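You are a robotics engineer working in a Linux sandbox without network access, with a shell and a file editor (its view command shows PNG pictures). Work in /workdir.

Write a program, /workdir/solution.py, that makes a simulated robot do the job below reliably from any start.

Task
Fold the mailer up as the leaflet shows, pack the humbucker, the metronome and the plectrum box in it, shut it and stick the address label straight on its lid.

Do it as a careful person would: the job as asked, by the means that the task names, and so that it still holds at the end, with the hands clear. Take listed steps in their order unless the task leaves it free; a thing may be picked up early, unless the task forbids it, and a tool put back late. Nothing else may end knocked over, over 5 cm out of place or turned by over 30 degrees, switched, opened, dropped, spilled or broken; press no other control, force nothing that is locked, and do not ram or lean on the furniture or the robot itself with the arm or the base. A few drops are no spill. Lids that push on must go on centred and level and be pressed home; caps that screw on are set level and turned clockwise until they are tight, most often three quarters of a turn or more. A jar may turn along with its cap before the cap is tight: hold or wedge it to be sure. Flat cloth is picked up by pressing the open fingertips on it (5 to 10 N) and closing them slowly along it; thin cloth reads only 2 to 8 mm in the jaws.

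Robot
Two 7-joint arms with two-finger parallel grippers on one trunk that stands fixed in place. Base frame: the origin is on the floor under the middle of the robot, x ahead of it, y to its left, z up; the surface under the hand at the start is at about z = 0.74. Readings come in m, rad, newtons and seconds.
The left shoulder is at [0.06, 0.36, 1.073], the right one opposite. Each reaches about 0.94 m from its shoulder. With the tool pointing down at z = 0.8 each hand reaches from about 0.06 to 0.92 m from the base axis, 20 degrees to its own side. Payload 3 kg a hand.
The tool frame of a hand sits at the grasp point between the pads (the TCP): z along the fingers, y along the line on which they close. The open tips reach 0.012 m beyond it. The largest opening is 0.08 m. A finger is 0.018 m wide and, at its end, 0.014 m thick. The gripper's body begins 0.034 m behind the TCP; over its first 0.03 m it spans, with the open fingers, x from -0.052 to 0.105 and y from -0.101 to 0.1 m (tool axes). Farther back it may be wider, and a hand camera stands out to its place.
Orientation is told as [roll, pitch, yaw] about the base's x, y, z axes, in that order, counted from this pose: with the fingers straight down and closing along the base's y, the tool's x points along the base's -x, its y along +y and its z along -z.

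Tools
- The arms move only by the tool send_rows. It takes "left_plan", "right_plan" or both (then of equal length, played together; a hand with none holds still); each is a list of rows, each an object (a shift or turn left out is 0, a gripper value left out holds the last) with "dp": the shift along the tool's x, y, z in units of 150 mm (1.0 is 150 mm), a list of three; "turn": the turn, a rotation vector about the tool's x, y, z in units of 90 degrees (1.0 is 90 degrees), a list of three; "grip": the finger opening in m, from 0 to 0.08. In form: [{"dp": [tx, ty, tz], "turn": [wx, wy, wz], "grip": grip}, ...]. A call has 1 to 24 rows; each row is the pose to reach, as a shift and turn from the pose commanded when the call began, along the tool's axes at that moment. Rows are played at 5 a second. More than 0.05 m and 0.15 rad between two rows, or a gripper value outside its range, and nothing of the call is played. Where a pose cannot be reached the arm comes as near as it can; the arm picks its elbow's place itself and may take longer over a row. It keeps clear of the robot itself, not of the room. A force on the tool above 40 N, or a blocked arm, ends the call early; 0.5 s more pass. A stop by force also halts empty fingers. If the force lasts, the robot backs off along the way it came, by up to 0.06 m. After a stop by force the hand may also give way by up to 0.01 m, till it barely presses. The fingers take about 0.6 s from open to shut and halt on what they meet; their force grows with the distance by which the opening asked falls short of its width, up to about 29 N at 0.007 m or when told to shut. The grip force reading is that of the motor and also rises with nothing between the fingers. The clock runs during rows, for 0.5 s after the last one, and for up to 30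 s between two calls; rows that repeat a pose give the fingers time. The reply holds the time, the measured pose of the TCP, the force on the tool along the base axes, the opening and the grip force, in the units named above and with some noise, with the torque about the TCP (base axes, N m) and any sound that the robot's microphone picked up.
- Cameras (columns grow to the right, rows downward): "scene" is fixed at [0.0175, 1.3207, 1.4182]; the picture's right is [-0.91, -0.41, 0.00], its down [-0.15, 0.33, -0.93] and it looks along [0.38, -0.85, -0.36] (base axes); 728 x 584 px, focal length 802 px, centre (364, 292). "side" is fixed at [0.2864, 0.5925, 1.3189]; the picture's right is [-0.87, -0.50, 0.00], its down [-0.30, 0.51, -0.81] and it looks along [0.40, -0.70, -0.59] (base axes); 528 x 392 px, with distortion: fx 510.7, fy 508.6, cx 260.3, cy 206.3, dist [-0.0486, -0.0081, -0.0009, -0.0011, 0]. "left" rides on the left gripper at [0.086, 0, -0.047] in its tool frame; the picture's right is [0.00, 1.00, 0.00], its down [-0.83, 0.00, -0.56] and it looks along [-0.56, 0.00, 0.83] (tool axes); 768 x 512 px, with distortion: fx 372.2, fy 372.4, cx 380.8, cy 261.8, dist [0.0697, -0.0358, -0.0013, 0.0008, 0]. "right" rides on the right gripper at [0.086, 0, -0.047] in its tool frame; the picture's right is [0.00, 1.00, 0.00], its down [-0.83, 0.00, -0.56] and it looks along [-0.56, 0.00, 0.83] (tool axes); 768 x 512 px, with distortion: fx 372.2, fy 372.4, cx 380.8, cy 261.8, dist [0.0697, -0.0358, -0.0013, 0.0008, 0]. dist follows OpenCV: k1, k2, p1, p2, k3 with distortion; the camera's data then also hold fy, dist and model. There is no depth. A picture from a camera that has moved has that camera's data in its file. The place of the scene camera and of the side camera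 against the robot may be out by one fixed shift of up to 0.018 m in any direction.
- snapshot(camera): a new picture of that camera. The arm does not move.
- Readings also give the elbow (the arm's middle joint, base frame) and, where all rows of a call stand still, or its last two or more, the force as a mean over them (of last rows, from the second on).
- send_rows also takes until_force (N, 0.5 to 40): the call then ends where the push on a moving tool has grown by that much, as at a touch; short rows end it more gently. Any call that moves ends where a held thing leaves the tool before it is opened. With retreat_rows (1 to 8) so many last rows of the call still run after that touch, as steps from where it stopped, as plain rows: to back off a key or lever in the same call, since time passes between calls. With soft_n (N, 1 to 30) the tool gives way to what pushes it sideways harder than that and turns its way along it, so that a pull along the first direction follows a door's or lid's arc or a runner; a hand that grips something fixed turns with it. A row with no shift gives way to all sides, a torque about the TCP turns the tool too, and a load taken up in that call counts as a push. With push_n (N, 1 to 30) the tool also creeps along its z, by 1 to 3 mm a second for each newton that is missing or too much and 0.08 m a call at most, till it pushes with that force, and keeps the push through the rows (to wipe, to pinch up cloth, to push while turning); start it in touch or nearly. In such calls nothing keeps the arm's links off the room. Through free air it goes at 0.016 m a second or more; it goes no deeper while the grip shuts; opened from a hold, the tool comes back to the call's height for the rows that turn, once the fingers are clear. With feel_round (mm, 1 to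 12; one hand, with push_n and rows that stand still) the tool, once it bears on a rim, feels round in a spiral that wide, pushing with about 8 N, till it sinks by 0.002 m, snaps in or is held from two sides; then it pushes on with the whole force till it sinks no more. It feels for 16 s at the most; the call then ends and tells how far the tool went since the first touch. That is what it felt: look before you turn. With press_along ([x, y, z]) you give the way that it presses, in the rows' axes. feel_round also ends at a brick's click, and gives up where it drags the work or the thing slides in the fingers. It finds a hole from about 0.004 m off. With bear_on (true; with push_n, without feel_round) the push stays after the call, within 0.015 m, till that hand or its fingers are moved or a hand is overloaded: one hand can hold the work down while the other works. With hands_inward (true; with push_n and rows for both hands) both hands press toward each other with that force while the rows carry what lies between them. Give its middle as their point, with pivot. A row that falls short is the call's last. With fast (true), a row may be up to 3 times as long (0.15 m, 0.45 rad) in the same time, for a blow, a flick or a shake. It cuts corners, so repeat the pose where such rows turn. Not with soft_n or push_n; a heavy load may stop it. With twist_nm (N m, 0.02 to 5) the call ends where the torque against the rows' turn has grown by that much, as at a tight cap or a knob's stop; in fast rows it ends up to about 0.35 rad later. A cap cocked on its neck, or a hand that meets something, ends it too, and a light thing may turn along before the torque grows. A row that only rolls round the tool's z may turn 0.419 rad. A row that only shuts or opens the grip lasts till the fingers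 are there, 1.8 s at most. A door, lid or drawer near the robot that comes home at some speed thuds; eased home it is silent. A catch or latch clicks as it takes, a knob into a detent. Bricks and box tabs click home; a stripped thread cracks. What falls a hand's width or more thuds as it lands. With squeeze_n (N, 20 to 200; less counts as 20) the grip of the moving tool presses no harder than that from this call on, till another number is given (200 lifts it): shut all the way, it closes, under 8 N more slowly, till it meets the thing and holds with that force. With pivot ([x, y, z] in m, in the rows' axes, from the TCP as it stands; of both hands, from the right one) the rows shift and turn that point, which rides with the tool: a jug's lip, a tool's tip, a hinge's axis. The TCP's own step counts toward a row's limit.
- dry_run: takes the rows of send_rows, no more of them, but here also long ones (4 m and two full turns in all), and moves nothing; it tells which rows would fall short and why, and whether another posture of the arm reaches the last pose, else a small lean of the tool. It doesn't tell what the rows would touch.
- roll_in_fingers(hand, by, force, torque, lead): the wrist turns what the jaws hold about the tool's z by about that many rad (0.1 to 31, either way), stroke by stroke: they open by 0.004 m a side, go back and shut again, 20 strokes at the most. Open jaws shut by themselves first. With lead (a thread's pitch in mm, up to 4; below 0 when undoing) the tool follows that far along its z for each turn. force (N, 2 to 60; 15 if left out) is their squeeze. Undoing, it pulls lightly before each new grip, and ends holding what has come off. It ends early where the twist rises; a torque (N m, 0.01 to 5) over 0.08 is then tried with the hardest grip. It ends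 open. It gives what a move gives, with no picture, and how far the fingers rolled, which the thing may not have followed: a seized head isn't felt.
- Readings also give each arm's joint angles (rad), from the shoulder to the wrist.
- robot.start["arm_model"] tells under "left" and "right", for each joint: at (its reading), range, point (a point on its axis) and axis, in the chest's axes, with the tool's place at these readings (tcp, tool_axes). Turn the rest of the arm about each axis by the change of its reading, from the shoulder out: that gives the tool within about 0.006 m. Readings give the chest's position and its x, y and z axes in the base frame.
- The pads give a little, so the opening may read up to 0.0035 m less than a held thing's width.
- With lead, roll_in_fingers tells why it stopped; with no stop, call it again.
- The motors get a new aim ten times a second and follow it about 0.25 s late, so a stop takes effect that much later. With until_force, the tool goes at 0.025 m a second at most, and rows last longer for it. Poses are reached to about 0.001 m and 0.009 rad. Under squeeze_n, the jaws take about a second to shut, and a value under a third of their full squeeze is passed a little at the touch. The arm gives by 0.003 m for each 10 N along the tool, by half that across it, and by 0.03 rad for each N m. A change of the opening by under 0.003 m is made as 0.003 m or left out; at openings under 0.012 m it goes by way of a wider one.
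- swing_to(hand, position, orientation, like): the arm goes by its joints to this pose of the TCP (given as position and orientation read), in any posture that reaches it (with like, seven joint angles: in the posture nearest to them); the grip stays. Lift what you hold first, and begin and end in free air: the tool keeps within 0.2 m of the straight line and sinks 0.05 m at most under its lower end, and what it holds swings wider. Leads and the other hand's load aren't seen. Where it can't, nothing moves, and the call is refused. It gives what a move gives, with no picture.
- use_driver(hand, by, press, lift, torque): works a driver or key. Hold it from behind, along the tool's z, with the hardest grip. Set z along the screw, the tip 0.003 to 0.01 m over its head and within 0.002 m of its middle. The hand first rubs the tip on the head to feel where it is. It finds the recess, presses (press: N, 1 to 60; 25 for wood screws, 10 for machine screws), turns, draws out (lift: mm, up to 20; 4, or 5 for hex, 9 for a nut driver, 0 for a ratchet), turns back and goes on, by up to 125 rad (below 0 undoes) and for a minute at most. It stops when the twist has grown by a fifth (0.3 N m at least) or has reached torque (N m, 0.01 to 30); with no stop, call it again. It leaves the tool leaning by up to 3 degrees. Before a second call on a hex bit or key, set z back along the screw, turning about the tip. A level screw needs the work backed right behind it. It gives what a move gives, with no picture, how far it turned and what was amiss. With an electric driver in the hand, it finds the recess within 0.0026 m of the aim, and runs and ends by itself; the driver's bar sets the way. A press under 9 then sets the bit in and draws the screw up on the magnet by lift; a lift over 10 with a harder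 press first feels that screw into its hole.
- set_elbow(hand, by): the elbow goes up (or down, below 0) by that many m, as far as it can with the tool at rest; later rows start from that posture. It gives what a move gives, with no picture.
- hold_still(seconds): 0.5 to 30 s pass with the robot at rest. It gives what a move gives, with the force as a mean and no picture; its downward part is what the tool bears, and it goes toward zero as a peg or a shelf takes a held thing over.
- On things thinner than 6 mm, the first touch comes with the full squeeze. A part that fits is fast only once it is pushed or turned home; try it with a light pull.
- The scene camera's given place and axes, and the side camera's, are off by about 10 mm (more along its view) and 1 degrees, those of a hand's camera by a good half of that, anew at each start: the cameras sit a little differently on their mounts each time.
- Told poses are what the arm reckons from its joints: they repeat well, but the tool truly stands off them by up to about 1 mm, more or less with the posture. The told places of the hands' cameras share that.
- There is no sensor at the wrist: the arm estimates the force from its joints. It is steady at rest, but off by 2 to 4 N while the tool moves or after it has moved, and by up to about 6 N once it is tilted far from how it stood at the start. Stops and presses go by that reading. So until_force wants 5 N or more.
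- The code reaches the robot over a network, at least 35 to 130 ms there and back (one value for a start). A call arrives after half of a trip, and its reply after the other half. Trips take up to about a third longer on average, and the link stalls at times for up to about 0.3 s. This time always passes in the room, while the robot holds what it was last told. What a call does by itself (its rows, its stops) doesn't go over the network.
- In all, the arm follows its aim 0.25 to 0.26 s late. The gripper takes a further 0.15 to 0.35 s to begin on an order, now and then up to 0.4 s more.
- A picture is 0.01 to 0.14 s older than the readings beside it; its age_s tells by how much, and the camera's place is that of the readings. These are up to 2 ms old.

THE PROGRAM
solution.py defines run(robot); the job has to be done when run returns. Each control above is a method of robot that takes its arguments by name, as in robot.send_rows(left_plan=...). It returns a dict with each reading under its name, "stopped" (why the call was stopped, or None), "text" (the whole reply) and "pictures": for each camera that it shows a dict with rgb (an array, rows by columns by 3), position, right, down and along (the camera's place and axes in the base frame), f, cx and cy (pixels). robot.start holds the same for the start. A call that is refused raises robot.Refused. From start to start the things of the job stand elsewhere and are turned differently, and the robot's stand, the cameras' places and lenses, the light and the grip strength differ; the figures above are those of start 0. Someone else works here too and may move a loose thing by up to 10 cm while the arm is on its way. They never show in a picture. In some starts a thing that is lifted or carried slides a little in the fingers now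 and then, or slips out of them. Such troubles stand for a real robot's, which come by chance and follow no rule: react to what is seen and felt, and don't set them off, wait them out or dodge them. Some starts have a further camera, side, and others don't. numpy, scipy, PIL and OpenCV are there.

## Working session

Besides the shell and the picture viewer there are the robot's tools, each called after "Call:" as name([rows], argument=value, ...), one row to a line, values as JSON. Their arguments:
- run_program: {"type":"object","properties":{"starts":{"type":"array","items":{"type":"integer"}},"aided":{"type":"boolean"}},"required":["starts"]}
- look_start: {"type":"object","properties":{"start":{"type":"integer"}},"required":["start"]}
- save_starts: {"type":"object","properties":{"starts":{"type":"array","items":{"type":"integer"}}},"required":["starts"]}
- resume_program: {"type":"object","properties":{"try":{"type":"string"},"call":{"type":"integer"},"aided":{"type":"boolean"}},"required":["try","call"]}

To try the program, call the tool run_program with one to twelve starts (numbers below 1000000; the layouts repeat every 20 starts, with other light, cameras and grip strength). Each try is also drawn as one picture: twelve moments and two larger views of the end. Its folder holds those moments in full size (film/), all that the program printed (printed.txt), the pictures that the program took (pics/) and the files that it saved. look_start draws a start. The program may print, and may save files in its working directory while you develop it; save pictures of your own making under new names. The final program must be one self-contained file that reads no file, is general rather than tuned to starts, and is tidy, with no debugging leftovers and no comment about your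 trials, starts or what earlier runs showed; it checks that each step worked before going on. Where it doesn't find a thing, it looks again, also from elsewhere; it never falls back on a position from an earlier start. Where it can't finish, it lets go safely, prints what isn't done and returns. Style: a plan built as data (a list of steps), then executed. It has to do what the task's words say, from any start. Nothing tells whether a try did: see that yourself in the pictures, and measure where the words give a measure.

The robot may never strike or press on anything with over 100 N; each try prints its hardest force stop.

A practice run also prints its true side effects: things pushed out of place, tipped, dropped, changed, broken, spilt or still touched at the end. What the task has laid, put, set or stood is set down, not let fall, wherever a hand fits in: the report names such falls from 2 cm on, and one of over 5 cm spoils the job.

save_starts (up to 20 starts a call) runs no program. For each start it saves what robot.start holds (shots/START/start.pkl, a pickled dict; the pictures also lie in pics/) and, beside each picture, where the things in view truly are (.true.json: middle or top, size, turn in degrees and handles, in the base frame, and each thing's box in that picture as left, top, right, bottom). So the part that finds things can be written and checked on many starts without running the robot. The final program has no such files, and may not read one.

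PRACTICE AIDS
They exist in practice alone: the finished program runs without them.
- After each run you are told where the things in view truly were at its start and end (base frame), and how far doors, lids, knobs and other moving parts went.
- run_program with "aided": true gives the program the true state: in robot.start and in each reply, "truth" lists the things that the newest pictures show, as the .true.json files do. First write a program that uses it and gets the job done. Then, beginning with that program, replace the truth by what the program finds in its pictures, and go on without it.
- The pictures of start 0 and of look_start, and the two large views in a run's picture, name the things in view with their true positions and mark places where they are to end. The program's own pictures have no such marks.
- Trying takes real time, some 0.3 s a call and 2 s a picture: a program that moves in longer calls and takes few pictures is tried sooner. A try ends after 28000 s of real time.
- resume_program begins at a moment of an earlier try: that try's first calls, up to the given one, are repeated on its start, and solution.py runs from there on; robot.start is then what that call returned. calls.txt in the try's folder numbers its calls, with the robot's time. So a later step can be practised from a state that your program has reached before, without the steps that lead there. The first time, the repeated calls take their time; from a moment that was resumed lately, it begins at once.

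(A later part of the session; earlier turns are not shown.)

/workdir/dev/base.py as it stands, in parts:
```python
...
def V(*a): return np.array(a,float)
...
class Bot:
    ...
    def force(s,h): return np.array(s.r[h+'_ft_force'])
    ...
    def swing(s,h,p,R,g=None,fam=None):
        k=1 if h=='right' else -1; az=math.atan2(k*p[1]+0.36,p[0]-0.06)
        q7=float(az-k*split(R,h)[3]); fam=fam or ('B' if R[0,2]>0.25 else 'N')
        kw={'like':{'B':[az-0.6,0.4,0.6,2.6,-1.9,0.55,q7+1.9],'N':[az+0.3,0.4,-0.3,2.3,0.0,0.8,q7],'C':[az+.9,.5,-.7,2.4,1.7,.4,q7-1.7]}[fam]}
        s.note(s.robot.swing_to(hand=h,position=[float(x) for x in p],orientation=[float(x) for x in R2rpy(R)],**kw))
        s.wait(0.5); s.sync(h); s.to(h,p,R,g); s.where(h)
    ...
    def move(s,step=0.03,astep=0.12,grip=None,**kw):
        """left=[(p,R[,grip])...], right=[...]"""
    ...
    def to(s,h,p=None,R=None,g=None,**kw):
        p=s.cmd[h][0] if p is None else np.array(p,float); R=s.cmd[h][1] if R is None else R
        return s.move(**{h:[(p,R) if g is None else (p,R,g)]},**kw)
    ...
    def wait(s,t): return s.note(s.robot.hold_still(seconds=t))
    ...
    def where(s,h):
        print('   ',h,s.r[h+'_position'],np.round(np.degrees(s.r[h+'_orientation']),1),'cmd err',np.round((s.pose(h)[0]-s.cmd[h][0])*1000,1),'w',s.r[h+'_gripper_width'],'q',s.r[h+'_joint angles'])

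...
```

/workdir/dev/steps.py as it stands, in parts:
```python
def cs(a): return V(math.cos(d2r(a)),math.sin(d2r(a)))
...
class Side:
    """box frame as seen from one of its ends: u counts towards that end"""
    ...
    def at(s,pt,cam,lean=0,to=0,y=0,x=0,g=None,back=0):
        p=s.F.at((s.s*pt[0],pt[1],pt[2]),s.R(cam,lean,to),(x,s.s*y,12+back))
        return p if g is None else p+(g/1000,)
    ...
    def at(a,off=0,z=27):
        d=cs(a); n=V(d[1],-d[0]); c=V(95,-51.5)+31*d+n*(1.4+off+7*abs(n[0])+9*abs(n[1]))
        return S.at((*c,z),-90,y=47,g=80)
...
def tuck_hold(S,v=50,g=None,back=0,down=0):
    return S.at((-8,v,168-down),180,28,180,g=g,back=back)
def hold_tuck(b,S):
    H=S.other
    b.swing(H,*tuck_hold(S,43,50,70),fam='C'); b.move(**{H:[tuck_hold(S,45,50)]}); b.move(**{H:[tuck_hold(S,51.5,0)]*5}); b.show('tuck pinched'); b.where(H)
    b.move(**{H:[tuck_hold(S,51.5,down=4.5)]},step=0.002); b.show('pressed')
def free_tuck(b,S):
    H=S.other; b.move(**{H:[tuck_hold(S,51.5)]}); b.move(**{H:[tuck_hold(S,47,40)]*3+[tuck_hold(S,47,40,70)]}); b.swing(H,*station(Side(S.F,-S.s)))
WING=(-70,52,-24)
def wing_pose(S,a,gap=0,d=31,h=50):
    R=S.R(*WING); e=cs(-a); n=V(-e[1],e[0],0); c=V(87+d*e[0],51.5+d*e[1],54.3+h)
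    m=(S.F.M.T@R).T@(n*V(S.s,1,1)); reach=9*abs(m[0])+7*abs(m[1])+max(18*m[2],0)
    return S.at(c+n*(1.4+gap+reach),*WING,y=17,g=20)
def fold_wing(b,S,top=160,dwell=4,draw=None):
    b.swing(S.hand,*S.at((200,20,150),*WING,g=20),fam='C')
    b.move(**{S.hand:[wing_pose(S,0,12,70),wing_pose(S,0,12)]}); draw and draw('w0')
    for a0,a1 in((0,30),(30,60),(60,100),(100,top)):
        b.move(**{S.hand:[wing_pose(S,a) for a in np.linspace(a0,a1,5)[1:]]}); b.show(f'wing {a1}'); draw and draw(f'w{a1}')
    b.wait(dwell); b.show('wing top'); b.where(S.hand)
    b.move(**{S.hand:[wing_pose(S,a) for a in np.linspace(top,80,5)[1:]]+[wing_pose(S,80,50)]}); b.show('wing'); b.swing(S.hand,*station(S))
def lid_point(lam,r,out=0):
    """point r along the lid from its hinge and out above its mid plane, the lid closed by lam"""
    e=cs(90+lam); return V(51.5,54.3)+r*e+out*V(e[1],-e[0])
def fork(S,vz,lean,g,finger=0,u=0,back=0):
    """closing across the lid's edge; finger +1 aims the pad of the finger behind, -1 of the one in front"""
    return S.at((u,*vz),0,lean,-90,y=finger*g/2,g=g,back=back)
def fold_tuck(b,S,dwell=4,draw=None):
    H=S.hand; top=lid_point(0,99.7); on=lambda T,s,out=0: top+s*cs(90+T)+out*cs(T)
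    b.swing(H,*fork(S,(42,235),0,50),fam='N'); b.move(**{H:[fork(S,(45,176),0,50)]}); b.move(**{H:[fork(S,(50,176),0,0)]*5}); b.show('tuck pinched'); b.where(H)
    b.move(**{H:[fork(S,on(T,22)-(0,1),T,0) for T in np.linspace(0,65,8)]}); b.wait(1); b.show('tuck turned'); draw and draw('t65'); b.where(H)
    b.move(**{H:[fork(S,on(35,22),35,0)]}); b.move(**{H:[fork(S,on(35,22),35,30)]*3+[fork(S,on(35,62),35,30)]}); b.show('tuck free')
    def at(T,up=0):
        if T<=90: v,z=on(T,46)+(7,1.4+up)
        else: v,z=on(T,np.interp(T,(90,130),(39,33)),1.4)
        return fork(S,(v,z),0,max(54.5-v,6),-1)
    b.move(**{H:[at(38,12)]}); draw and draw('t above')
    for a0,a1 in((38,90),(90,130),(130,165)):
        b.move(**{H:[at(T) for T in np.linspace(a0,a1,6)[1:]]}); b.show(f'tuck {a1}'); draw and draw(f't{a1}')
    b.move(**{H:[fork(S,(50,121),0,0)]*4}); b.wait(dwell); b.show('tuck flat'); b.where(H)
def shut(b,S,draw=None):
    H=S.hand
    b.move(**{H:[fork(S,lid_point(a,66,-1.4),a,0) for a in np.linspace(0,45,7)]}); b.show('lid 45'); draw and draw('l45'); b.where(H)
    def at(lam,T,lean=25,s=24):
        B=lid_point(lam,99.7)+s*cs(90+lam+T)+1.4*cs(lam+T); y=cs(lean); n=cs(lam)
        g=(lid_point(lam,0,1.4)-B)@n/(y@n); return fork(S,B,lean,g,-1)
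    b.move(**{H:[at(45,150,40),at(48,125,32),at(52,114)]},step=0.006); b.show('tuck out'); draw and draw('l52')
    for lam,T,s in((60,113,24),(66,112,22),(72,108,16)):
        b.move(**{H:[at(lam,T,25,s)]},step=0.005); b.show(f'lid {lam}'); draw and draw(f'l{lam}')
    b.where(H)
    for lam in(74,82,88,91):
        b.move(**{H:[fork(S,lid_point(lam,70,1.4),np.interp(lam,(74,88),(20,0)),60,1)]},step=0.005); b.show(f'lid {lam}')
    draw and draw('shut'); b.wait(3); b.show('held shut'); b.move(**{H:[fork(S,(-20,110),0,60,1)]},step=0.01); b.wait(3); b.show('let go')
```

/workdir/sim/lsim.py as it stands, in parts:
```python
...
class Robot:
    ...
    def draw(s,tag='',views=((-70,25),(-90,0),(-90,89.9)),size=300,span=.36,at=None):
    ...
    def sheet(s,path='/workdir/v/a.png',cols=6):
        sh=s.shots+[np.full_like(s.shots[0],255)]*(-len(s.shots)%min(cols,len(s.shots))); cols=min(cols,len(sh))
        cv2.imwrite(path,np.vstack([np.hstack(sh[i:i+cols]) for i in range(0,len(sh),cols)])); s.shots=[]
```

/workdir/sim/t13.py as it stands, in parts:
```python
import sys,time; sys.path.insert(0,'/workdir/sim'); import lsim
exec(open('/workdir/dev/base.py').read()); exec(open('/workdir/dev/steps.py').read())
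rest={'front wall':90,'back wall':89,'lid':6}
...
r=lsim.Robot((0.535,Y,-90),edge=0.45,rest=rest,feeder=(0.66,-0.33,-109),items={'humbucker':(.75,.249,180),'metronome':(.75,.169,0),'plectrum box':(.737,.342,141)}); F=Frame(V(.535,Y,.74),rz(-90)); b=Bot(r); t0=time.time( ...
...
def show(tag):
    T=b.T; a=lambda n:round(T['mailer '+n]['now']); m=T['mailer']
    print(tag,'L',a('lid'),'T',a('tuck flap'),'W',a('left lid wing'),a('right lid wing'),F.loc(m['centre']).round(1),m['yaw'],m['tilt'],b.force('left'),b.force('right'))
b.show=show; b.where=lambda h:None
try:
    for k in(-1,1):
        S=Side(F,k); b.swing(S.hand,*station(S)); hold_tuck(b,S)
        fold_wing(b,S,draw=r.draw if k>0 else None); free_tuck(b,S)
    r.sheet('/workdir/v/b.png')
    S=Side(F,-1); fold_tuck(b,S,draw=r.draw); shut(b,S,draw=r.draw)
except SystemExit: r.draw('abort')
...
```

```bash
cd /workdir && python - <<'E'
s=open('dev/steps.py').read()
s=s.replace("S.at((-8,v,168-down),180,28,180","S.at((-8,v,174-down),180,28,180")
s=s.replace("b.swing(S.hand,*S.at((200,20,150),*WING,g=20),fam='C')","b.swing(S.hand,*S.at((170,60,170),*WING,g=20),fam='C')").replace("wing_pose(S,0,12,70),wing_pose(S,0,12)","wing_pose(S,0,12,45,90),wing_pose(S,0,12)").replace("wing_pose(S,80,50)]","wing_pose(S,80,20),wing_pose(S,80,40,h=110)]")
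open('dev/steps.py','w').write(s)
s=open('sim/t13.py').read()
s=s.replace("Y=0.03","Y=0.08").replace("b.force('right'))","b.force('right'),{k:round(v) for k,v in r.last.items()} if tag in sys.argv else '')")
open('sim/t13.py','w').write(s)
E
timeout 500 python sim/t13.py "wing 160" "wing 100" 2>&1 | cut -c1-400 | sed 's/np.float64//g'
```

```text
tuck pinched L 5 T -1 W 0 0 [ 0.1 -0.4  1.4] -90.0 0 [0. 0. 0.] [0.4 0.3 4.3] 
pressed L 6 T -1 W 0 0 [ 0.1 -0.4  1.5] -90.0 0 [0. 0. 0.] [-0.1 -0.3 12.1] 
wing 30 L 5 T -1 W 28 0 [ 1.  -2.   1.5] -89.0 0 [ 2.6  0.6 -0.7] [-1.7 -0.4  9.8] 
   !! t=14.7 {('right:body', 'tuck flap'): (10.7)}
wing 60 L 4 T 0 W 52 0 [ 2.5 -4.9  1.5] -88.1 0 [ 0.5  3.5 -1.8] [ 0.6 -1.9  9.8] 
   !! t=15.8 {('right:body', 'tuck flap'): (8.8)}
wing 100 L 4 T 0 W 92 0 [ 3.2 -5.8  1.5] -88.3 0 [ 0.6  5.3 -1.2] [-0.5 -3.1  5. ] {('right:tip1', 'tuck flap'): 19, ('right:tip-1', 'tuck flap'): 20, ('left lid wing', 'left:tip-1'): 6, ('right:body', 'tuck flap'): 9}
   !! t=16.8 {('right:body', 'tuck flap'): (6.7)}
wing 160 L 7 T 1 W 147 0 [ 3.1 -5.3  3.7] -90.1 3 [-3.3  9.8 -1. ] [ 1.6 -8.2  4.7] {('right:tip1', 'tuck flap'): 16, ('right:tip-1', 'tuck flap'): 15, ('left lid wing', 'left:tip-1'): 6, ('right:body', 'tuck flap'): 7, ('left lid wing', 'left:tip1'): 6}
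   !! t=17.4 {('right:body', 'tuck flap'): (1.0)}
wing top L 7 T 0 W 147 0 [ 3.  -5.2  3.4] -90.2 2 [-3.   8.7 -0.9] [ 1.4 -7.5  5.4] 
   !! t=19.2 {('right:body', 'tuck flap'): (3.6)}
wing L 5 T 0 W 86 0 [ 2.1 -4.6  1.5] -90.0 0 [0. 0. 0.] [-0.3 -3.4  6.5] 
   !! t=20.9 {('right:body', 'tuck flap'): (3.9)}
   !! t=21.4 {('right:body', 'tuck flap'): (2.6)}
   !! t=22.3 {('right:body', 'tuck flap'): (2.8)}
   !! t=22.7 {('right:body', 'tuck flap'): (2.8)}
   !! t=24.2 {('right:body', 'tuck flap'): (1.8)}
tuck pinched L 5 T -1 W 86 0 [ 0.8 -2.5  1.4] -90.0 0 [-0.  -0.  -0.3] [0. 0. 0.] 
pressed L 6 T -1 W 86 0 [ 0.8 -2.5  1.5] -90.0 0 [-0.2  0.3 12.1] [0. 0. 0.] 
wing 30 L 5 T -1 W 86 30 [ 0.3 -3.3  1.5] -90.6 0 [-1.7 -0.   9. ] [ 2.6 -0.5 -0.1] 
wing 60 L 4 T 0 W 86 53 [-1.2 -5.6  1.5] -92.0 0 [-2.8 -1.2  6.8] [ 3.9 -1.5  1.4] 
   !! t=42.2 {('left:body', 'tuck flap'): (1.0)}
wing 100 L 4 T 0 W 86 93 [-3.  -6.9  1.5] -92.7 0 [-3.   2.6  5.9] [ 3.9 -6.3  1.2] {('left:tip1', 'tuck flap'): 16, ('left:tip-1', 'tuck flap'): 16, ('right lid wing', 'right:tip1'): 6, ('left:body', 'tuck flap'): 1}
   !! t=43.2 {('left:body', 'tuck flap'): (3.4)}
wing 160 L 7 T 1 W 86 148 [-4.  -7.8  4.6] -90.2 4 [ 1.8 11.   5.2] [ -3.7 -13.8   0.4] {('left:body', 'tuck flap'): 3, ('left:tip1', 'tuck flap'): 16, ('left:tip-1', 'tuck flap'): 16, ('right lid wing', 'right:tip1'): 7, ('right lid wing', 'right:tip-1'): 17}
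   !! t=43.8 {('left:body', 'tuck flap'): (2.7)}
wing top L 7 T 1 W 86 148 [-3.8 -8.2  4.3] -89.9 3 [ 1.7 10.8  5.1] [ -3.4 -13.1  -0.8] 
   !! t=45.7 {('left:body', 'tuck flap'): (7.2)}
wing L 4 T 1 W 86 86 [-1.3 -6.3  1.5] -90.5 0 [-0.4  2.7  5.8] [0. 0. 0.] 
   !! t=47.4 {('left:body', 'tuck flap'): (2.4)}
   !! t=47.9 {('left:body', 'tuck flap'): (2.6)}
   !! t=48.7 {('left:body', 'tuck flap'): (2.6)}
   !! t=49.1 {('left:body', 'tuck flap'): (2.6)}
   !! t=50.6 {('left:body', 'tuck flap'): (0.1)}
   ?? t=55.1 {'apart': 0.194}
   ?? t=56.1 {'apart': 0.194}
   ?? t=56.7 {'apart': 0.195}
   ?? t=58.1 {'apart': 0.196}
tuck pinched L 5 T -1 W 86 86 [-0.  -2.5  1.4] -90.0 0 [ 0.1 -0.1 -0. ] [0. 0. 0.] 
   ?? t=61.3 {'apart': 0.19, 'left q6': -0.56}
tuck turned L 14 T 47 W 86 86 [ 0.  27.4  2.3] -90.0 1 [-0.6  0.  -2.4] [0. 0. 0.] 
   ?? t=63.1 {'left q6': -0.53, 'apart': 0.192}
   ?? t=64.5 {'apart': 0.192}
tuck free L 6 T 23 W 86 86 [-0.1 27.5  1.4] -90.0 0 [0. 0. 0.] [0. 0. 0.] 
   ?? t=65.9 {'apart': 0.19}
   ?? t=67.2 {'apart': 0.19}
tuck 90 L 6 T 23 W 86 86 [-0.1 27.5  1.4] -90.0 0 [0. 0. 0.] [0. 0. 0.] 
   !! t=68.4 {('left:body', 'tuck flap'): (3.8)}
   ?? t=68.4 {'apart': 0.19}
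tuck 130 L 7 T 49 W 86 86 [-0.1 27.9  6.6] -90.0 6 [-1.3 -0.   7.5] [0. 0. 0.] 
   !! t=69.7 {('left:body', 'tuck flap'): (3.8)}
   ?? t=69.7 {'apart': 0.19}
tuck 165 L 8 T 71 W 86 86 [-0.1 30.4 17.2] -90.0 18 [-0.3 -0.   5.9] [0. 0. 0.] 
   !! t=70.7 {('left:body', 'tuck flap'): (3.0)}
   ?? t=70.7 {'apart': 0.196}
   !! t=71.3 {('left:body', 'tuck flap'): (2.8)}
tuck flat L 7 T 73 W 86 86 [-0.1 31.9 20.9] -90.0 22 [ 0.1 -0.   5. ] [0. 0. 0.] 
   !! t=74.1 {('left:body', 'tuck flap'): (2.5)}
   ?? t=74.1 {'apart': 0.19}
lid 45 L 6 T 41 W 86 86 [-0.1 27.5  1.4] -90.0 0 [0. 0. 0.] [0. 0. 0.] 
tuck out L 6 T 41 W 86 86 [-0.1 27.5  1.4] -90.0 0 [0. 0. 0.] [0. 0. 0.] 
lid 60 L 6 T 41 W 86 86 [-0.1 27.5  1.4] -90.0 0 [0. 0. 0.] [0. 0. 0.] 
lid 66 L 6 T 41 W 86 86 [-0.1 27.5  1.4] -90.0 0 [0. 0. 0.] [0. 0. 0.] 
lid 72 L 6 T 41 W 86 86 [-0.1 27.5  1.4] -90.0 0 [0. 0. 0.] [0. 0. 0.] 
   !! t=81.4 {('left:body', 'tuck flap'): (0.4)}
   ?? t=81.4 {'apart': 0.196}
lid 74 L 1 T 33 W 86 86 [-0.1 27.8  5.4] -90.0 4 [-0.6 -0.  -0.9] [0. 0. 0.] 
   !! t=82.2 {('left:body', 'tuck flap'): (0.4)}
   ?? t=82.2 {'apart': 0.191}
lid 82 L 2 T 38 W 86 86 [-0.1 28.3  8.7] -90.0 8 [-0.7  0.   0.1] [0. 0. 0.] 
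   !! t=83.1 {('left:body', 'tuck flap'): (0.3), ('left:body', 'lid'): (1.0)}
   ?? t=83.1 {'apart': 0.19}
lid 88 L 3 T 41 W 86 86 [-0.1 29.7 14.7] -90.0 15 [-0.9  0.   1.2] [0. 0. 0.] 
   !! t=83.5 {('left:body', 'lid'): (0.7)}
   ?? t=83.5 {'apart': 0.19}
lid 91 L 3 T 41 W 86 86 [-0.1 29.7 14.9] -90.0 15 [-0.7  0.   1. ] [0. 0. 0.] 
   !! t=84.1 {('left:body', 'lid'): (0.5)}
held shut L 3 T 41 W 86 86 [-0.1 29.7 14.9] -90.0 15 [-0.7  0.   0.9] [0. 0. 0.] 
   !! t=85.6 {('left:body', 'lid'): (1.3), ('left:body', 'tuck flap'): (2.1)}
   ?? t=85.6 {'apart': 0.19}
   !! t=86.1 {('left:body', 'tuck flap'): (0.4)}
let go L 1 T 35 W 86 86 [-0.1 71.3  1.9] -89.9 1 [-0.7  0.  -0.3] [0. 0. 0.] 
24.269773244857788
```

```bash
cd /workdir && python - <<'E'
s=open('dev/steps.py').read()
s=s.replace("b.move(**{H:[tuck_hold(S,51.5,down=4.5)]},step=0.002); b.show('pressed')","low=tuck_hold(S,51.5,down=4); b.move(**{H:[low]},step=0.002); b.move(**{H:[low]*8},push_n=24,bear_on=True,press_along=[float(x) for x in low[1].T@V(0,0,-1)]); b.show('pressed')")
s=s.replace("S.at((-8,v,174-down)","S.at((4,v,172-down)")
s=s.replace("WING=(-70,52,-24)","WING=(-68,62,-24)").replace("7*abs(m[1])","14*abs(m[1])").replace("*WING,y=17,g=20)","*WING,g=0)").replace("*WING,g=20)","*WING,g=0)").replace("d=31,h=50","d=33,h=57")
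s=s.replace("fork(S,(45,176),0,50)","fork(S,(45,157),0,50)").replace("fork(S,(50,176),0,0)","fork(S,(51,157),0,0)")
s=s.replace("[fork(S,on(T,22)-(0,1),T,0) for T in np.linspace(0,65,8)]","[fork(S,on(T,1)-(0,3.5),T,0) for T in np.linspace(0,65,8)]").replace("on(35,22)","on(35,3)")
open('dev/steps.py','w').write(s)
s=open('sim/t13.py').read()
s=s.replace("S=Side(F,-1); fold_tuck(","S=Side(F,-1); b.to('right',[.45,-.25,1.0]); fold_tuck(")
open('sim/t13.py','w').write(s)
E
timeout 500 python sim/t13.py "wing 160" 2>&1 | cut -c1-400 | sed 's/np.float64//g' | grep -v "!!.*:body', 'tuck flap'): ([0-9.]*)}"
```

```text
tuck pinched L 5 T -1 W 0 0 [-0.3 -0.2  1.4] -89.9 0 [0. 0. 0.] [ 0.1  0.2 -0.7] 
pressed L 7 T -1 W 0 0 [-0.3 -0.2  1.4] -89.9 0 [0. 0. 0.] [ 0.7  0.3 21.5] 
wing 30 L 6 T -1 W 30 0 [-0.3 -0.2  1.4] -89.9 0 [2.8 0.3 0.2] [-1.9 -0.5 18.1] 
wing 60 L 5 T -1 W 59 0 [-0.3 -0.3  1.4] -89.9 0 [ 3.4  1.3 -0.2] [-2.1  0.5 19.9] 
wing 100 L 6 T -1 W 98 0 [-0.2 -0.4  1.5] -89.8 0 [ 2.3  4.  -0. ] [-1.4 -1.2 17.8] 
wing 160 L 8 T -1 W 148 0 [-0.1 -0.3  2.8] -89.8 1 [-2.7  7.5  0.5] [ 1.4 -0.9 16.9] {('right:body', 'tuck flap'): 12, ('right:tip1', 'tuck flap'): 12, ('right:tip-1', 'tuck flap'): 13, ('left lid wing', 'left:tip-1'): 4, ('left lid wing', 'left:tip1'): 7}
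wing top L 8 T -1 W 147 0 [-0.2  0.   2.3] -90.0 1 [-2.2  6.   0.2] [ 1.1 -0.8 16.9] 
wing L 7 T -1 W 86 0 [-0.3  0.1  1.4] -90.1 0 [0. 0. 0.] [ 0.1  0.1 16.5] 
tuck pinched L 5 T -1 W 86 0 [ 0.2 -0.2  1.4] -90.1 0 [0.  0.  0.2] [0. 0. 0.] 
pressed L 7 T -1 W 86 0 [ 0.2 -0.2  1.4] -90.1 0 [-0.  -0.5 22.4] [0. 0. 0.] 
wing 30 L 6 T -1 W 86 30 [ 0.2 -0.2  1.4] -90.1 0 [-1.7 -0.4 19. ] [ 2.8 -0.3 -0.3] 
wing 60 L 4 T -1 W 86 59 [ 0.2 -0.2  1.4] -90.2 0 [-2.  -0.3 18.8] [ 3.4 -1.3 -0.1] 
wing 100 L 6 T -1 W 86 98 [ 0.1 -0.3  1.5] -90.2 0 [-1.5  1.1 16.7] [ 2.3 -4.   0.1] 
wing 160 L 8 T -1 W 86 148 [ 0.1 -0.2  2.6] -90.2 1 [ 1.4  0.5 17.7] [-2.9 -7.6  1. ] {('left:body', 'tuck flap'): 12, ('left:tip1', 'tuck flap'): 13, ('left:tip-1', 'tuck flap'): 12, ('right lid wing', 'right:tip1'): 4, ('right lid wing', 'right:tip-1'): 7}
wing top L 8 T -1 W 86 147 [0.2 0.1 2.2] -90.0 1 [ 1.   0.7 16.5] [-2.1 -6.1  0.6] 
wing L 7 T -1 W 86 86 [0.3 0.2 1.4] -89.9 0 [-0.   1.3 16.6] [0. 0. 0.] 
   ?? t=59.7 {'elbow y': -0.427}
tuck pinched L 5 T -1 W 86 86 [ 0.1 -1.   1.4] -90.0 0 [ 0.6 -0.2  0.3] [0. 0. 0.] 
   ?? t=67.8 {'left q6': -0.54}
tuck turned L 11 T 57 W 86 86 [0.3 6.3 1.5] -89.8 0 [-1.9 -0.4  9.7] [0. 0. 0.] 
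   ?? t=69.6 {'left q6': -0.49}
tuck free L 6 T 29 W 86 86 [0.1 8.7 1.4] -89.9 0 [0. 0. 0.] [0. 0. 0.] 
tuck 90 L 17 T 51 W 86 86 [0.1 8.7 1.5] -89.9 0 [-2.4 -0.   9.3] [0. 0. 0.] 
tuck 130 L 62 T 56 W 88 88 [ 0.1 16.2 26.8] -89.9 30 [-2.1 -0.2  6.4] [0. 0. 0.] 
tuck 165 L 89 T 47 W 88 88 [ 0.1 37.1 46.6] -89.9 62 [-0.5  0.1  9.7] [0. 0. 0.] 
tuck flat L 87 T 55 W 88 88 [ 0.1 43.7 49.5] -89.9 70 [ 1.   0.1 13.9] [0. 0. 0.] 
lid 45 L 82 T 73 W 88 88 [ 0.1 26.  38.5] -89.9 47 [-5.3 -0.1 11.1] [0. 0. 0.] 
tuck out L 60 T 40 W 88 88 [-0.1 55.4  1.4] -89.5 0 [ 0.1 -0.   0.4] [0. 0. 0.] 
lid 60 L 64 T 41 W 88 88 [-0.1 55.4  1.4] -89.5 0 [ 0.1 -0.   0.5] [0. 0. 0.] 
lid 66 L 67 T 42 W 88 88 [-0.1 55.4  1.4] -89.5 0 [ 0.1 -0.   0.6] [0. 0. 0.] 
lid 72 L 52 T 37 W 88 88 [-0.1 55.4  1.4] -89.5 0 [0. 0. 0.] [0. 0. 0.] 
lid 74 L 45 T 42 W 88 88 [  0.2 106.2   1.5] -89.9 0 [-1.5 -0.1  0.8] [0. 0. 0.] 
lid 82 L 55 T 46 W 88 88 [  0.2 127.9   1.5] -89.9 0 [-1.4  0.   0.9] [0. 0. 0.] 
lid 88 L 64 T 45 W 88 88 [  0.2 141.3   1.5] -89.9 0 [-1.6 -0.   1.3] [0. 0. 0.] 
lid 91 L 66 T 44 W 88 88 [  0.2 141.7   1.5] -89.9 0 [-1.7  0.   1.4] [0. 0. 0.] 
held shut L 66 T 44 W 88 88 [  0.2 141.8   1.5] -89.9 0 [-1.7  0.   1.4] [0. 0. 0.] 
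let go L 51 T 37 W 88 88 [  0.2 141.8   1.4] -89.9 0 [0. 0. 0.] [0. 0. 0.] 
33.82178330421448
```

View /workdir/v/a.png

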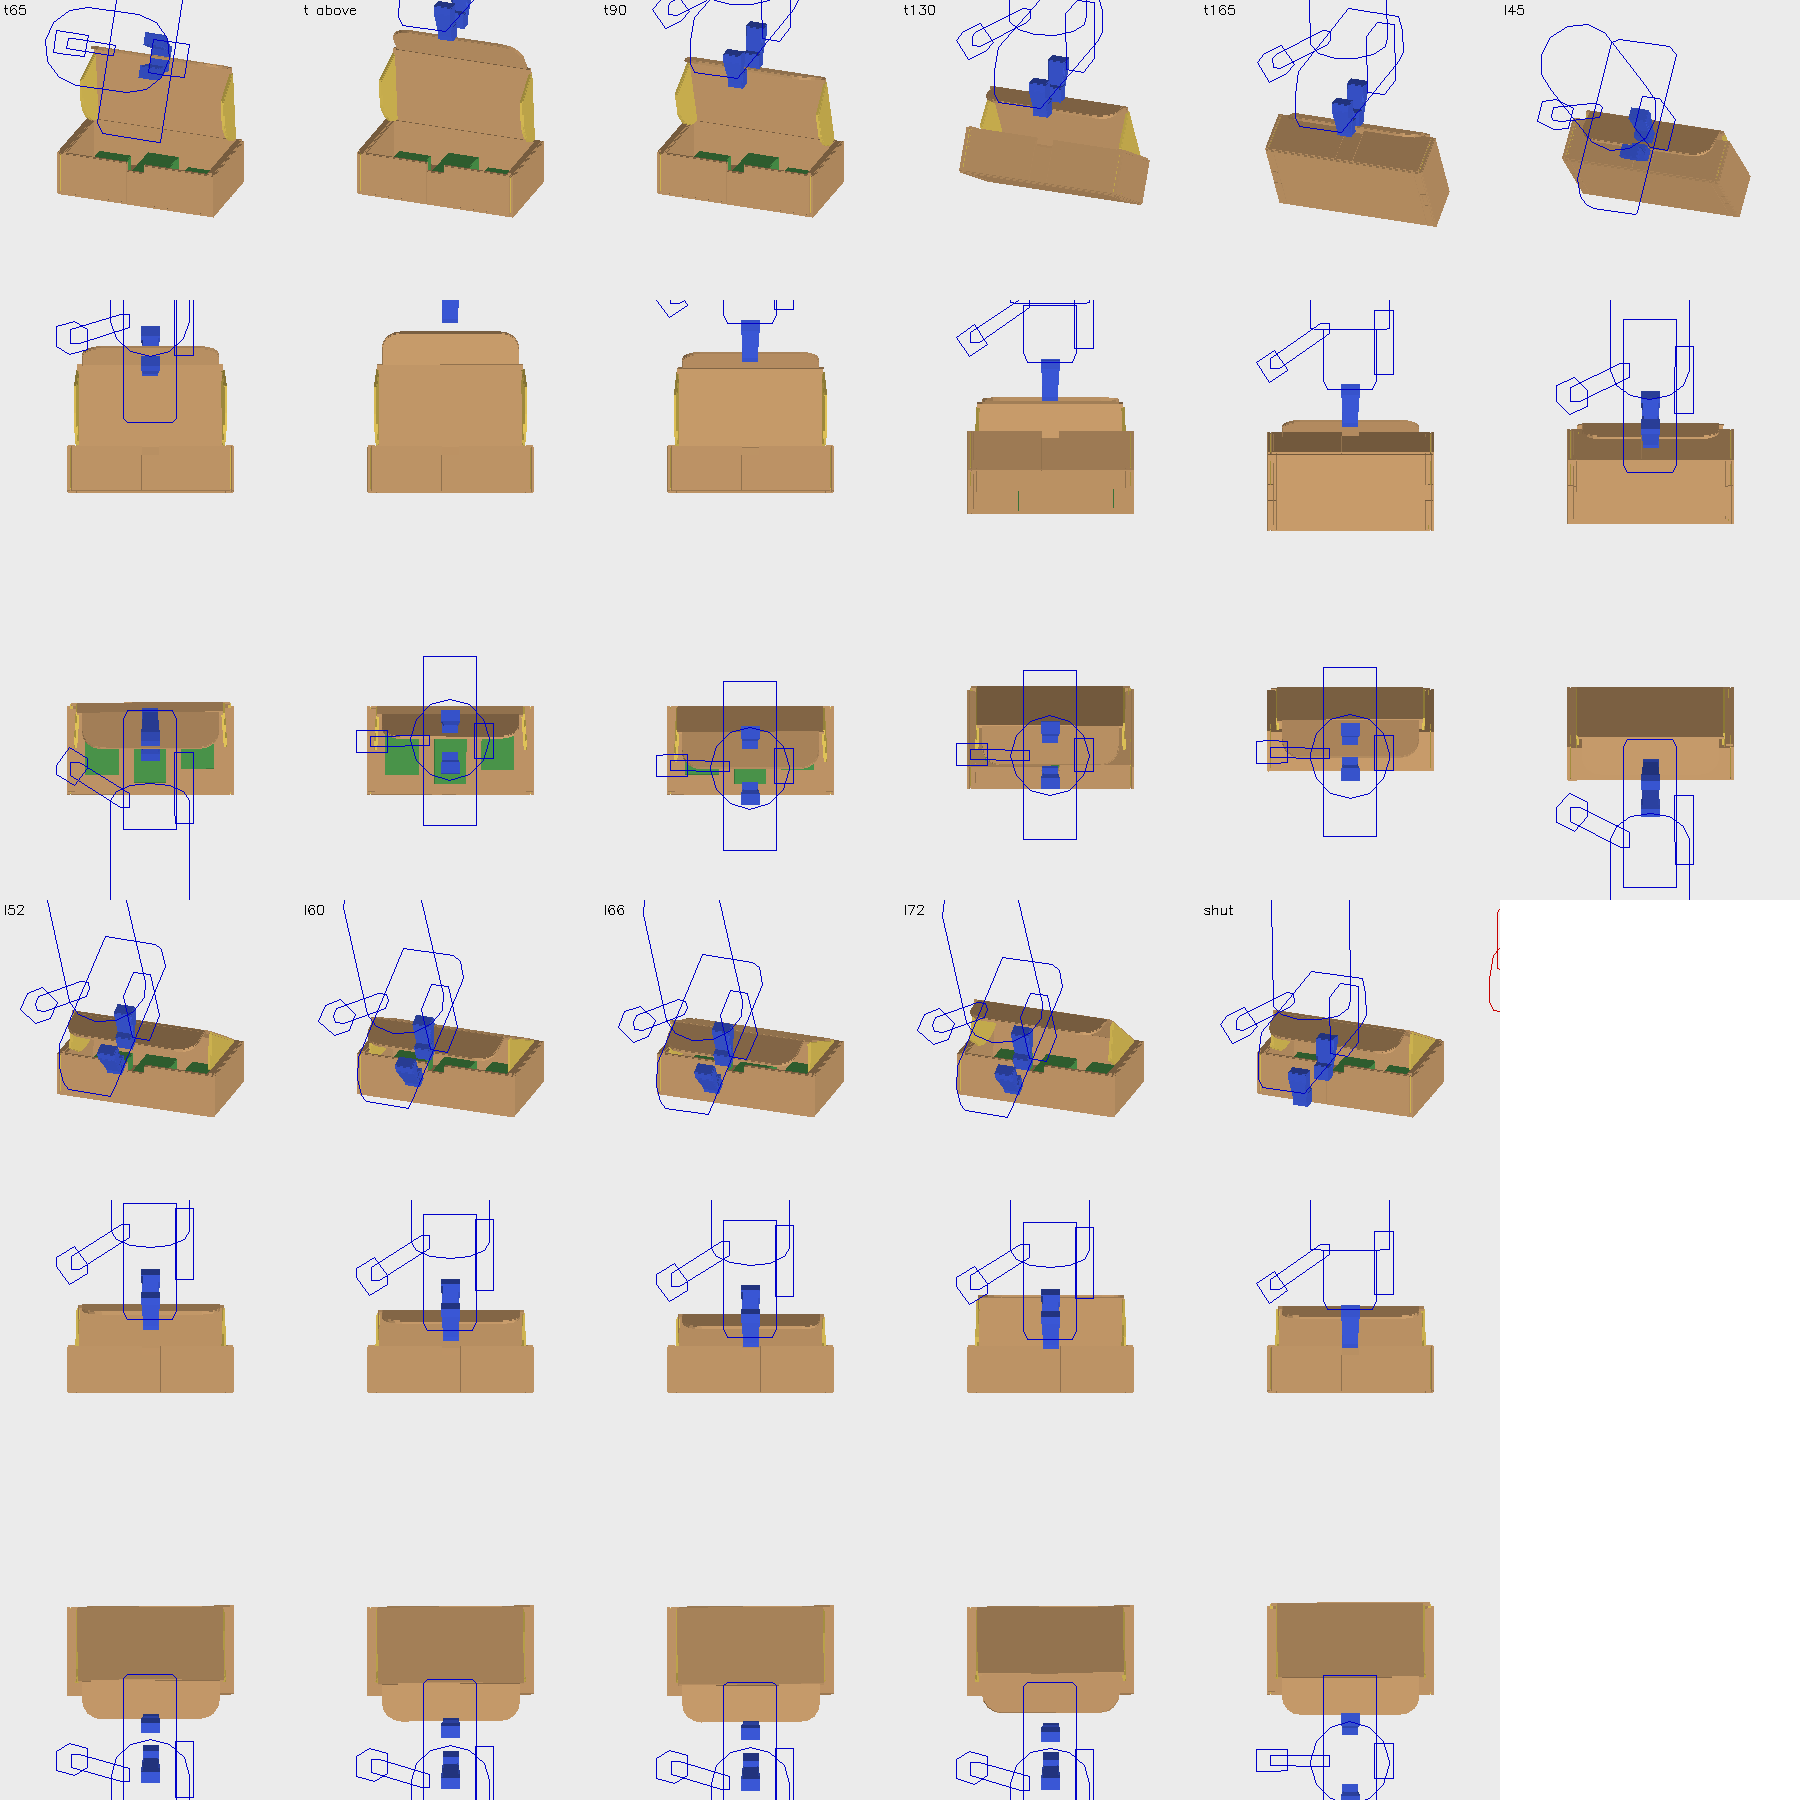

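```bash
cd /workdir && python - <<'E'
s=open('dev/steps.py').read()
s=s.replace("y=finger*g/2,g=g,back=back","y=-finger*g/2,g=g,back=back")
s=s.replace("H=S.hand; top=lid_point(0,99.7); on=lambda T,s,out=0: top+s*cs(90+T)+out*cs(T)","H=S.hand; on=lambda T,s,out=0,lam=4: lid_point(lam,99.7)+s*cs(90+T+lam)+out*cs(T+lam)")
s=s.replace("[fork(S,on(T,1)-(0,3.5),T,0) for T in np.linspace(0,65,8)]","[fork(S,on(T,1,0,min(T/3,7))-(0,3.5),T+min(T/3,7),0) for T in np.linspace(0,60,8)]")
s=s.replace("on(35,3),35,0)","on(31,3),35,0)").replace("on(35,3),35,30)","on(31,3),35,30)").replace("on(35,62)","on(31,62)").replace("at(38,12)","at(28,12)").replace("(38,90)","(28,90)")
s=s.replace("def fold_wing(b,S,top=160,dwell=4","def fold_wing(b,S,top=168,dwell=6")
open('dev/steps.py','w').write(s)
s=open('sim/t13.py').read()
s=s.replace("print(tag,'L',","print(tag,'BW',a('back wall'),'L',").replace("    for k in(-1,1):\n","    for k in((-1,1) if 'wings' in sys.argv else ()):\n").replace("    r.sheet('/workdir/v/b.png')\n","").replace("Y=0.08\n","Y=0.08\nif 'wings' not in sys.argv: rest.update({'left lid wing':89,'right lid wing':89})\n")
open('sim/t13.py','w').write(s)
E
timeout 500 python sim/t13.py 2>&1 | cut -c1-400 | sed 's/np.float64//g' | grep -v "!!.*:body', 'tuck flap'): ([0-9.]*)}"
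```

```text
tuck pinched BW 87 L 5 T -1 W 89 89 [-0.  -0.7  1.4] -90.1 0 [ 0.1 -0.1 -1.4] [0. 0. 0.] 
   ?? t=9.5 {'left q6': -0.55}
tuck turned BW 87 L 13 T 56 W 89 89 [0.  1.7 1.5] -90.0 0 [-2.3 -0.2  9.6] [0. 0. 0.] 
   ?? t=11.3 {'left q6': -0.51}
tuck free BW 90 L 6 T 28 W 89 89 [0.  3.5 1.4] -90.1 0 [0. 0. 0.] [0. 0. 0.] 
tuck 90 BW 90 L 6 T 28 W 89 89 [0.  3.5 1.4] -90.1 0 [0. 0. 0.] [0. 0. 0.] 
tuck 130 BW 85 L 13 T 41 W 89 89 [0.  3.7 4.8] -90.1 4 [-0.6  0.  27.2] [0. 0. 0.] 
tuck 165 BW 85 L 64 T 16 W 89 89 [ 0.  14.4 31.5] -90.1 36 [0.6 0.  8.6] [0. 0. 0.] 
tuck flat BW 85 L 73 T 0 W 89 89 [ 0.  18.6 36.4] -90.1 43 [1.7 0.  7.7] [0. 0. 0.] 
lid 45 BW 85 L 84 T 16 W 89 89 [ 0.   9.5 24. ] -90.1 26 [-2.4 -0.1  6.5] [0. 0. 0.] 
tuck out BW 86 L 58 T 15 W 89 89 [0.  4.1 1.5] -90.1 0 [-1.4 -0.1  4. ] [0. 0. 0.] 
lid 60 BW 85 L 67 T 10 W 89 89 [0.  4.1 2.2] -90.1 1 [-3.6 -0.1  6. ] [0. 0. 0.] 
lid 66 BW 85 L 73 T 3 W 89 89 [0.  4.2 3.1] -90.1 2 [-4.  -0.1  6.6] [0. 0. 0.] 
lid 72 BW 86 L 74 T -1 W 89 89 [0.  4.2 1.5] -90.1 0 [-2.7 -0.1  8.1] [0. 0. 0.] 
lid 74 BW 91 L 73 T 28 W 89 89 [0.  3.3 1.5] -90.1 0 [1.8 0.1 1.7] [0. 0. 0.] 
lid 82 BW 91 L 78 T 7 W 89 89 [0.  3.3 1.4] -90.1 0 [ 0.2 -0.   6.4] [0. 0. 0.] 
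lid 88 BW 91 L 80 T -1 W 89 89 [0.  3.3 1.5] -90.1 0 [-3.8  0.  11.8] [0. 0. 0.] 
lid 91 BW 91 L 82 T -1 W 89 89 [0.  3.3 1.5] -90.1 0 [-3.8 -0.  13.4] [0. 0. 0.] 
held shut BW 91 L 82 T -1 W 89 89 [0.  3.3 1.5] -90.1 0 [-3.6 -0.  13.3] [0. 0. 0.] 
let go BW 91 L 48 T 28 W 89 89 [-0.  -9.6  1.4] -90.2 0 [ 0. -0.  0.] [0. 0. 0.] 
9.361584424972534
```

```bash
cd /workdir && python - <<'E'
s=open('dev/steps.py').read()
a=s.index("def fold_tuck"); z=s.index("def shut")
s=s[:a]+'''def on_tuck(T,s,out=0,lam=4): return lid_point(lam,99.7)+s*cs(90+T+lam)+out*cs(T+lam)
def fold_tuck(b,S,dwell=6,draw=None):
    H=S.hand; on=on_tuck
    b.swing(H,*fork(S,(42,235),0,50),fam='B'); b.move(**{H:[fork(S,(45,157),0,50)]}); b.move(**{H:[fork(S,(51,157),0,0)]*5}); b.show('tuck pinched'); b.where(H)
    b.move(**{H:[fork(S,on(T,1,0,min(T/3,8))-(0,3.5),T+min(T/3,8),0) for T in np.linspace(0,72,10)]}); b.wait(2); b.show('tuck turned'); draw and draw('t65'); b.where(H)
    b.move(**{H:[fork(S,on(T,2),T+4,0) for T in(60,50,40)]}); b.move(**{H:[fork(S,on(40,2),44,30)]*3+[fork(S,on(40,62),44,30)]}); b.show('tuck free')
    def tips(T,up=0): return fork(S,(on(T,46)+(-1,1.4) if T<86 else on(T,33,1.4)-(14,0))+(0,up),0,0)
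    b.move(**{H:[tips(37,15)]}); draw and draw('t above'); b.move(**{H:[tips(37,-5)]},step=0.004); b.show('on edge')
    for a0,a1 in((37,86),(86,135)):
        b.move(**{H:[tips(T,-np.interp(T,(37,90),(5,1))) for T in np.linspace(a0,a1,7)[1:]]}); b.show(f'tuck {a1}'); draw and draw(f't{a1}')
    b.wait(1); b.move(**{H:[tips(110),tips(86),tips(70,10)]}); b.show('tuck half')
    def at(T,up=0):
        v,z=on(T,32,1.4,np.interp(T,(90,150),(4,0))); return fork(S,(v,z+up),0,max(55-v,6),-1)
    b.move(**{H:[at(75,15)]*3}); b.move(**{H:[at(T) for T in np.linspace(75,165,10)]}); b.show('tuck 165'); draw and draw('t165')
    b.move(**{H:[fork(S,(50,122),0,0)]*4}); b.wait(dwell); b.show('tuck flat'); b.where(H)
'''+s[z:]
open('dev/steps.py','w').write(s)
E
timeout 500 python sim/t13.py 2>&1 | cut -c1-400 | sed 's/np.float64//g' | grep -v "!!.*:body', 'tuck flap'): ([0-9.]*)}"
```

```text
tuck pinched BW 86 L 5 T -1 W 89 89 [26.8 -1.9  1.4] -90.5 0 [0.1 0.5 1.5] [0. 0. 0.] 
tuck turned BW 87 L 14 T 69 W 89 89 [26.7  0.3  1.5] -90.6 0 [-1.3 -0.2 -0.9] [0. 0. 0.] 
tuck free BW 90 L 6 T 37 W 89 89 [27.  10.2  1.4] -90.4 0 [0. 0. 0.] [0. 0. 0.] 
on edge BW 88 L 7 T 44 W 89 89 [27.  10.2  1.4] -90.4 0 [-0.4 -0.   1.7] [0. 0. 0.] 
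tuck 86 BW 87 L 12 T 81 W 89 89 [27.  10.2  1.5] -90.4 0 [-1.9  0.2  4.8] [0. 0. 0.] 
tuck 135 BW 86 L 11 T 119 W 89 89 [27.  10.2  1.5] -90.4 0 [-2.1  0.1  5.5] [0. 0. 0.] 
tuck half BW 89 L 6 T 63 W 89 89 [27.  10.3  1.4] -90.4 0 [0. 0. 0.] [0. 0. 0.] 
tuck 165 BW 85 L 76 T 62 W 89 89 [27.1 25.3 36.5] -90.4 43 [-0.8  0.   6.3] [0. 0. 0.] 
tuck flat BW 85 L 78 T 63 W 89 89 [27.1 24.8 35.9] -90.4 43 [-0.9  0.1  5.2] [0. 0. 0.] 
lid 45 BW 91 L 63 T 68 W 89 89 [28.  43.1  1.4] -91.0 0 [-0.8  0.2  1.1] [0. 0. 0.] 
tuck out BW 91 L 52 T 65 W 89 89 [28.  43.1  1.4] -91.0 0 [-0.4  0.1  0.5] [0. 0. 0.] 
lid 60 BW 89 L 60 T 69 W 89 89 [28.  43.1  1.4] -91.0 0 [-1.4  0.2  1.4] [0. 0. 0.] 
lid 66 BW 89 L 64 T 71 W 89 89 [28.  43.1  1.5] -91.0 0 [-1.8  0.2  1.6] [0. 0. 0.] 
lid 72 BW 91 L 65 T 66 W 89 89 [28.  43.3  1.4] -91.0 0 [-0.   0.   0.9] [0. 0. 0.] 
lid 74 BW 91 L 67 T 67 W 89 89 [28.6 52.4  1.4] -91.6 0 [-0.1  0.   1. ] [0. 0. 0.] 
lid 82 BW 91 L 73 T 69 W 89 89 [28.6 52.4  1.4] -91.6 0 [-0.6  0.1  1.4] [0. 0. 0.] 
lid 88 BW 91 L 78 T 70 W 89 89 [28.6 52.4  1.4] -91.6 0 [-0.7  0.2  1.6] [0. 0. 0.] 
lid 91 BW 91 L 80 T 70 W 89 89 [28.6 52.5  1.4] -91.6 0 [-0.8  0.1  1.6] [0. 0. 0.] 
held shut BW 91 L 80 T 70 W 89 89 [28.6 52.5  1.4] -91.6 0 [-0.8  0.1  1.6] [0. 0. 0.] 
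let go BW 91 L 47 T 63 W 89 89 [28.6 52.5  1.4] -91.6 0 [0. 0. 0.] [0. 0. 0.] 
11.692396879196167
```

```bash
cd /workdir && python - <<'E'
s=open('dev/steps.py').read()
s=s.replace("b.swing(H,*fork(S,(42,235),0,50),fam='B'); b.move(**{H:[fork(S,(45,157),0,50)]})","b.swing(H,*fork(S,(-20,260),15,50,u=150),fam='B'); b.move(**{H:[fork(S,(42,240),0,50),fork(S,(45,157),0,50)]},step=0.045)")
s=s.replace("b.move(**{H:[fork(S,on(T,2),T+4,0) for T in(60,50,40)]}); b.move(**{H:[fork(S,on(40,2),44,30)]*3+[fork(S,on(40,62),44,30)]})","b.move(**{H:[fork(S,on(T,1,0,l)-(0,3),T+l,0) for T,l in((60,7),(50,5.5),(40,4))]}); b.move(**{H:[fork(S,on(40,2),44,30)]*3+[fork(S,on(40,62),44,30)]})")
s=s.replace("max(55-v,6),-1)","np.interp(T,(140,165),(66,57))-v,-1)")
open('dev/steps.py','w').write(s)
E
timeout 500 python sim/t13.py 2>&1 | cut -c1-400 | sed 's/np.float64//g' | grep -v "!!.*:body', 'tuck flap'): ([0-9.]*)}"
```

```text
tuck pinched BW 87 L 5 T -1 W 89 89 [-0.  -1.   1.4] -90.1 0 [-0.  -0.1  0.1] [0. 0. 0.] 
tuck turned BW 88 L 13 T 68 W 89 89 [0.  2.2 1.5] -90.1 0 [-2.5 -0.2 10.7] [0. 0. 0.] 
tuck free BW 90 L 6 T 36 W 89 89 [0.1 2.9 1.4] -90.1 0 [0. 0. 0.] [0. 0. 0.] 
on edge BW 88 L 7 T 44 W 89 89 [0.1 2.9 1.4] -90.1 0 [-0.4 -0.   1.8] [0. 0. 0.] 
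tuck 86 BW 86 L 12 T 81 W 89 89 [0.1 2.9 1.5] -90.1 0 [-1.9 -0.1  4.8] [0. 0. 0.] 
tuck 135 BW 85 L 11 T 125 W 89 89 [0.1 2.9 1.5] -90.1 0 [-2.2 -0.   7.1] [0. 0. 0.] 
tuck half BW 90 L 6 T 66 W 89 89 [0.1 3.  1.4] -90.1 0 [0. 0. 0.] [0. 0. 0.] 
tuck 165 BW 85 L 8 T 153 W 89 89 [0.1 3.  1.5] -90.1 0 [-1.7  0.  11.1] [0. 0. 0.] 
tuck flat BW 90 L 3 T 179 W 89 89 [0.  2.8 1.5] -90.1 0 [ 1.1  0.  11.4] [0. 0. 0.] 
lid 45 BW 90 L 46 T 179 W 89 89 [0.  2.8 1.5] -90.1 0 [-4.1 -0.1  8.9] [0. 0. 0.] 
tuck out BW 91 L 46 T 126 W 89 89 [-0.  -8.2  1.4] -90.2 0 [-1.1 -0.   5. ] [0. 0. 0.] 
lid 60 BW 91 L 54 T 125 W 89 89 [-0.  -8.2  1.4] -90.2 0 [-2.3  0.   5.8] [0. 0. 0.] 
lid 66 BW 91 L 61 T 125 W 89 89 [-0.  -8.2  1.5] -90.2 0 [-2.9  0.   5.7] [0. 0. 0.] 
lid 72 BW 91 L 67 T 132 W 89 89 [-0.  -9.4  1.5] -90.2 0 [ 2.5 -0.   3.4] [0. 0. 0.] 
lid 74 BW 91 L 69 T 108 W 89 89 [-0.  -9.7  1.5] -90.2 0 [ 2.5 -0.   3. ] [0. 0. 0.] 
lid 82 BW 91 L 79 T 108 W 89 89 [ 0.1 -9.8  1.4] -90.2 0 [ 0.9 -0.   3.6] [0. 0. 0.] 
lid 88 BW 91 L 86 T 107 W 89 89 [ 0.1 -9.8  1.4] -90.2 0 [ 0.  -0.   3.8] [0. 0. 0.] 
lid 91 BW 91 L 89 T 104 W 89 89 [ 0.1 -9.8  1.4] -90.2 0 [-0.4 -0.   4.2] [0. 0. 0.] 
held shut BW 91 L 89 T 104 W 89 89 [-0.  -9.8  1.4] -90.2 0 [-0.3 -0.   3.7] [0. 0. 0.] 
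let go BW 91 L 51 T 108 W 89 89 [  0.1 -13.    1.4] -90.4 0 [0. 0. 0.] [0. 0. 0.] 
12.137521505355835
```

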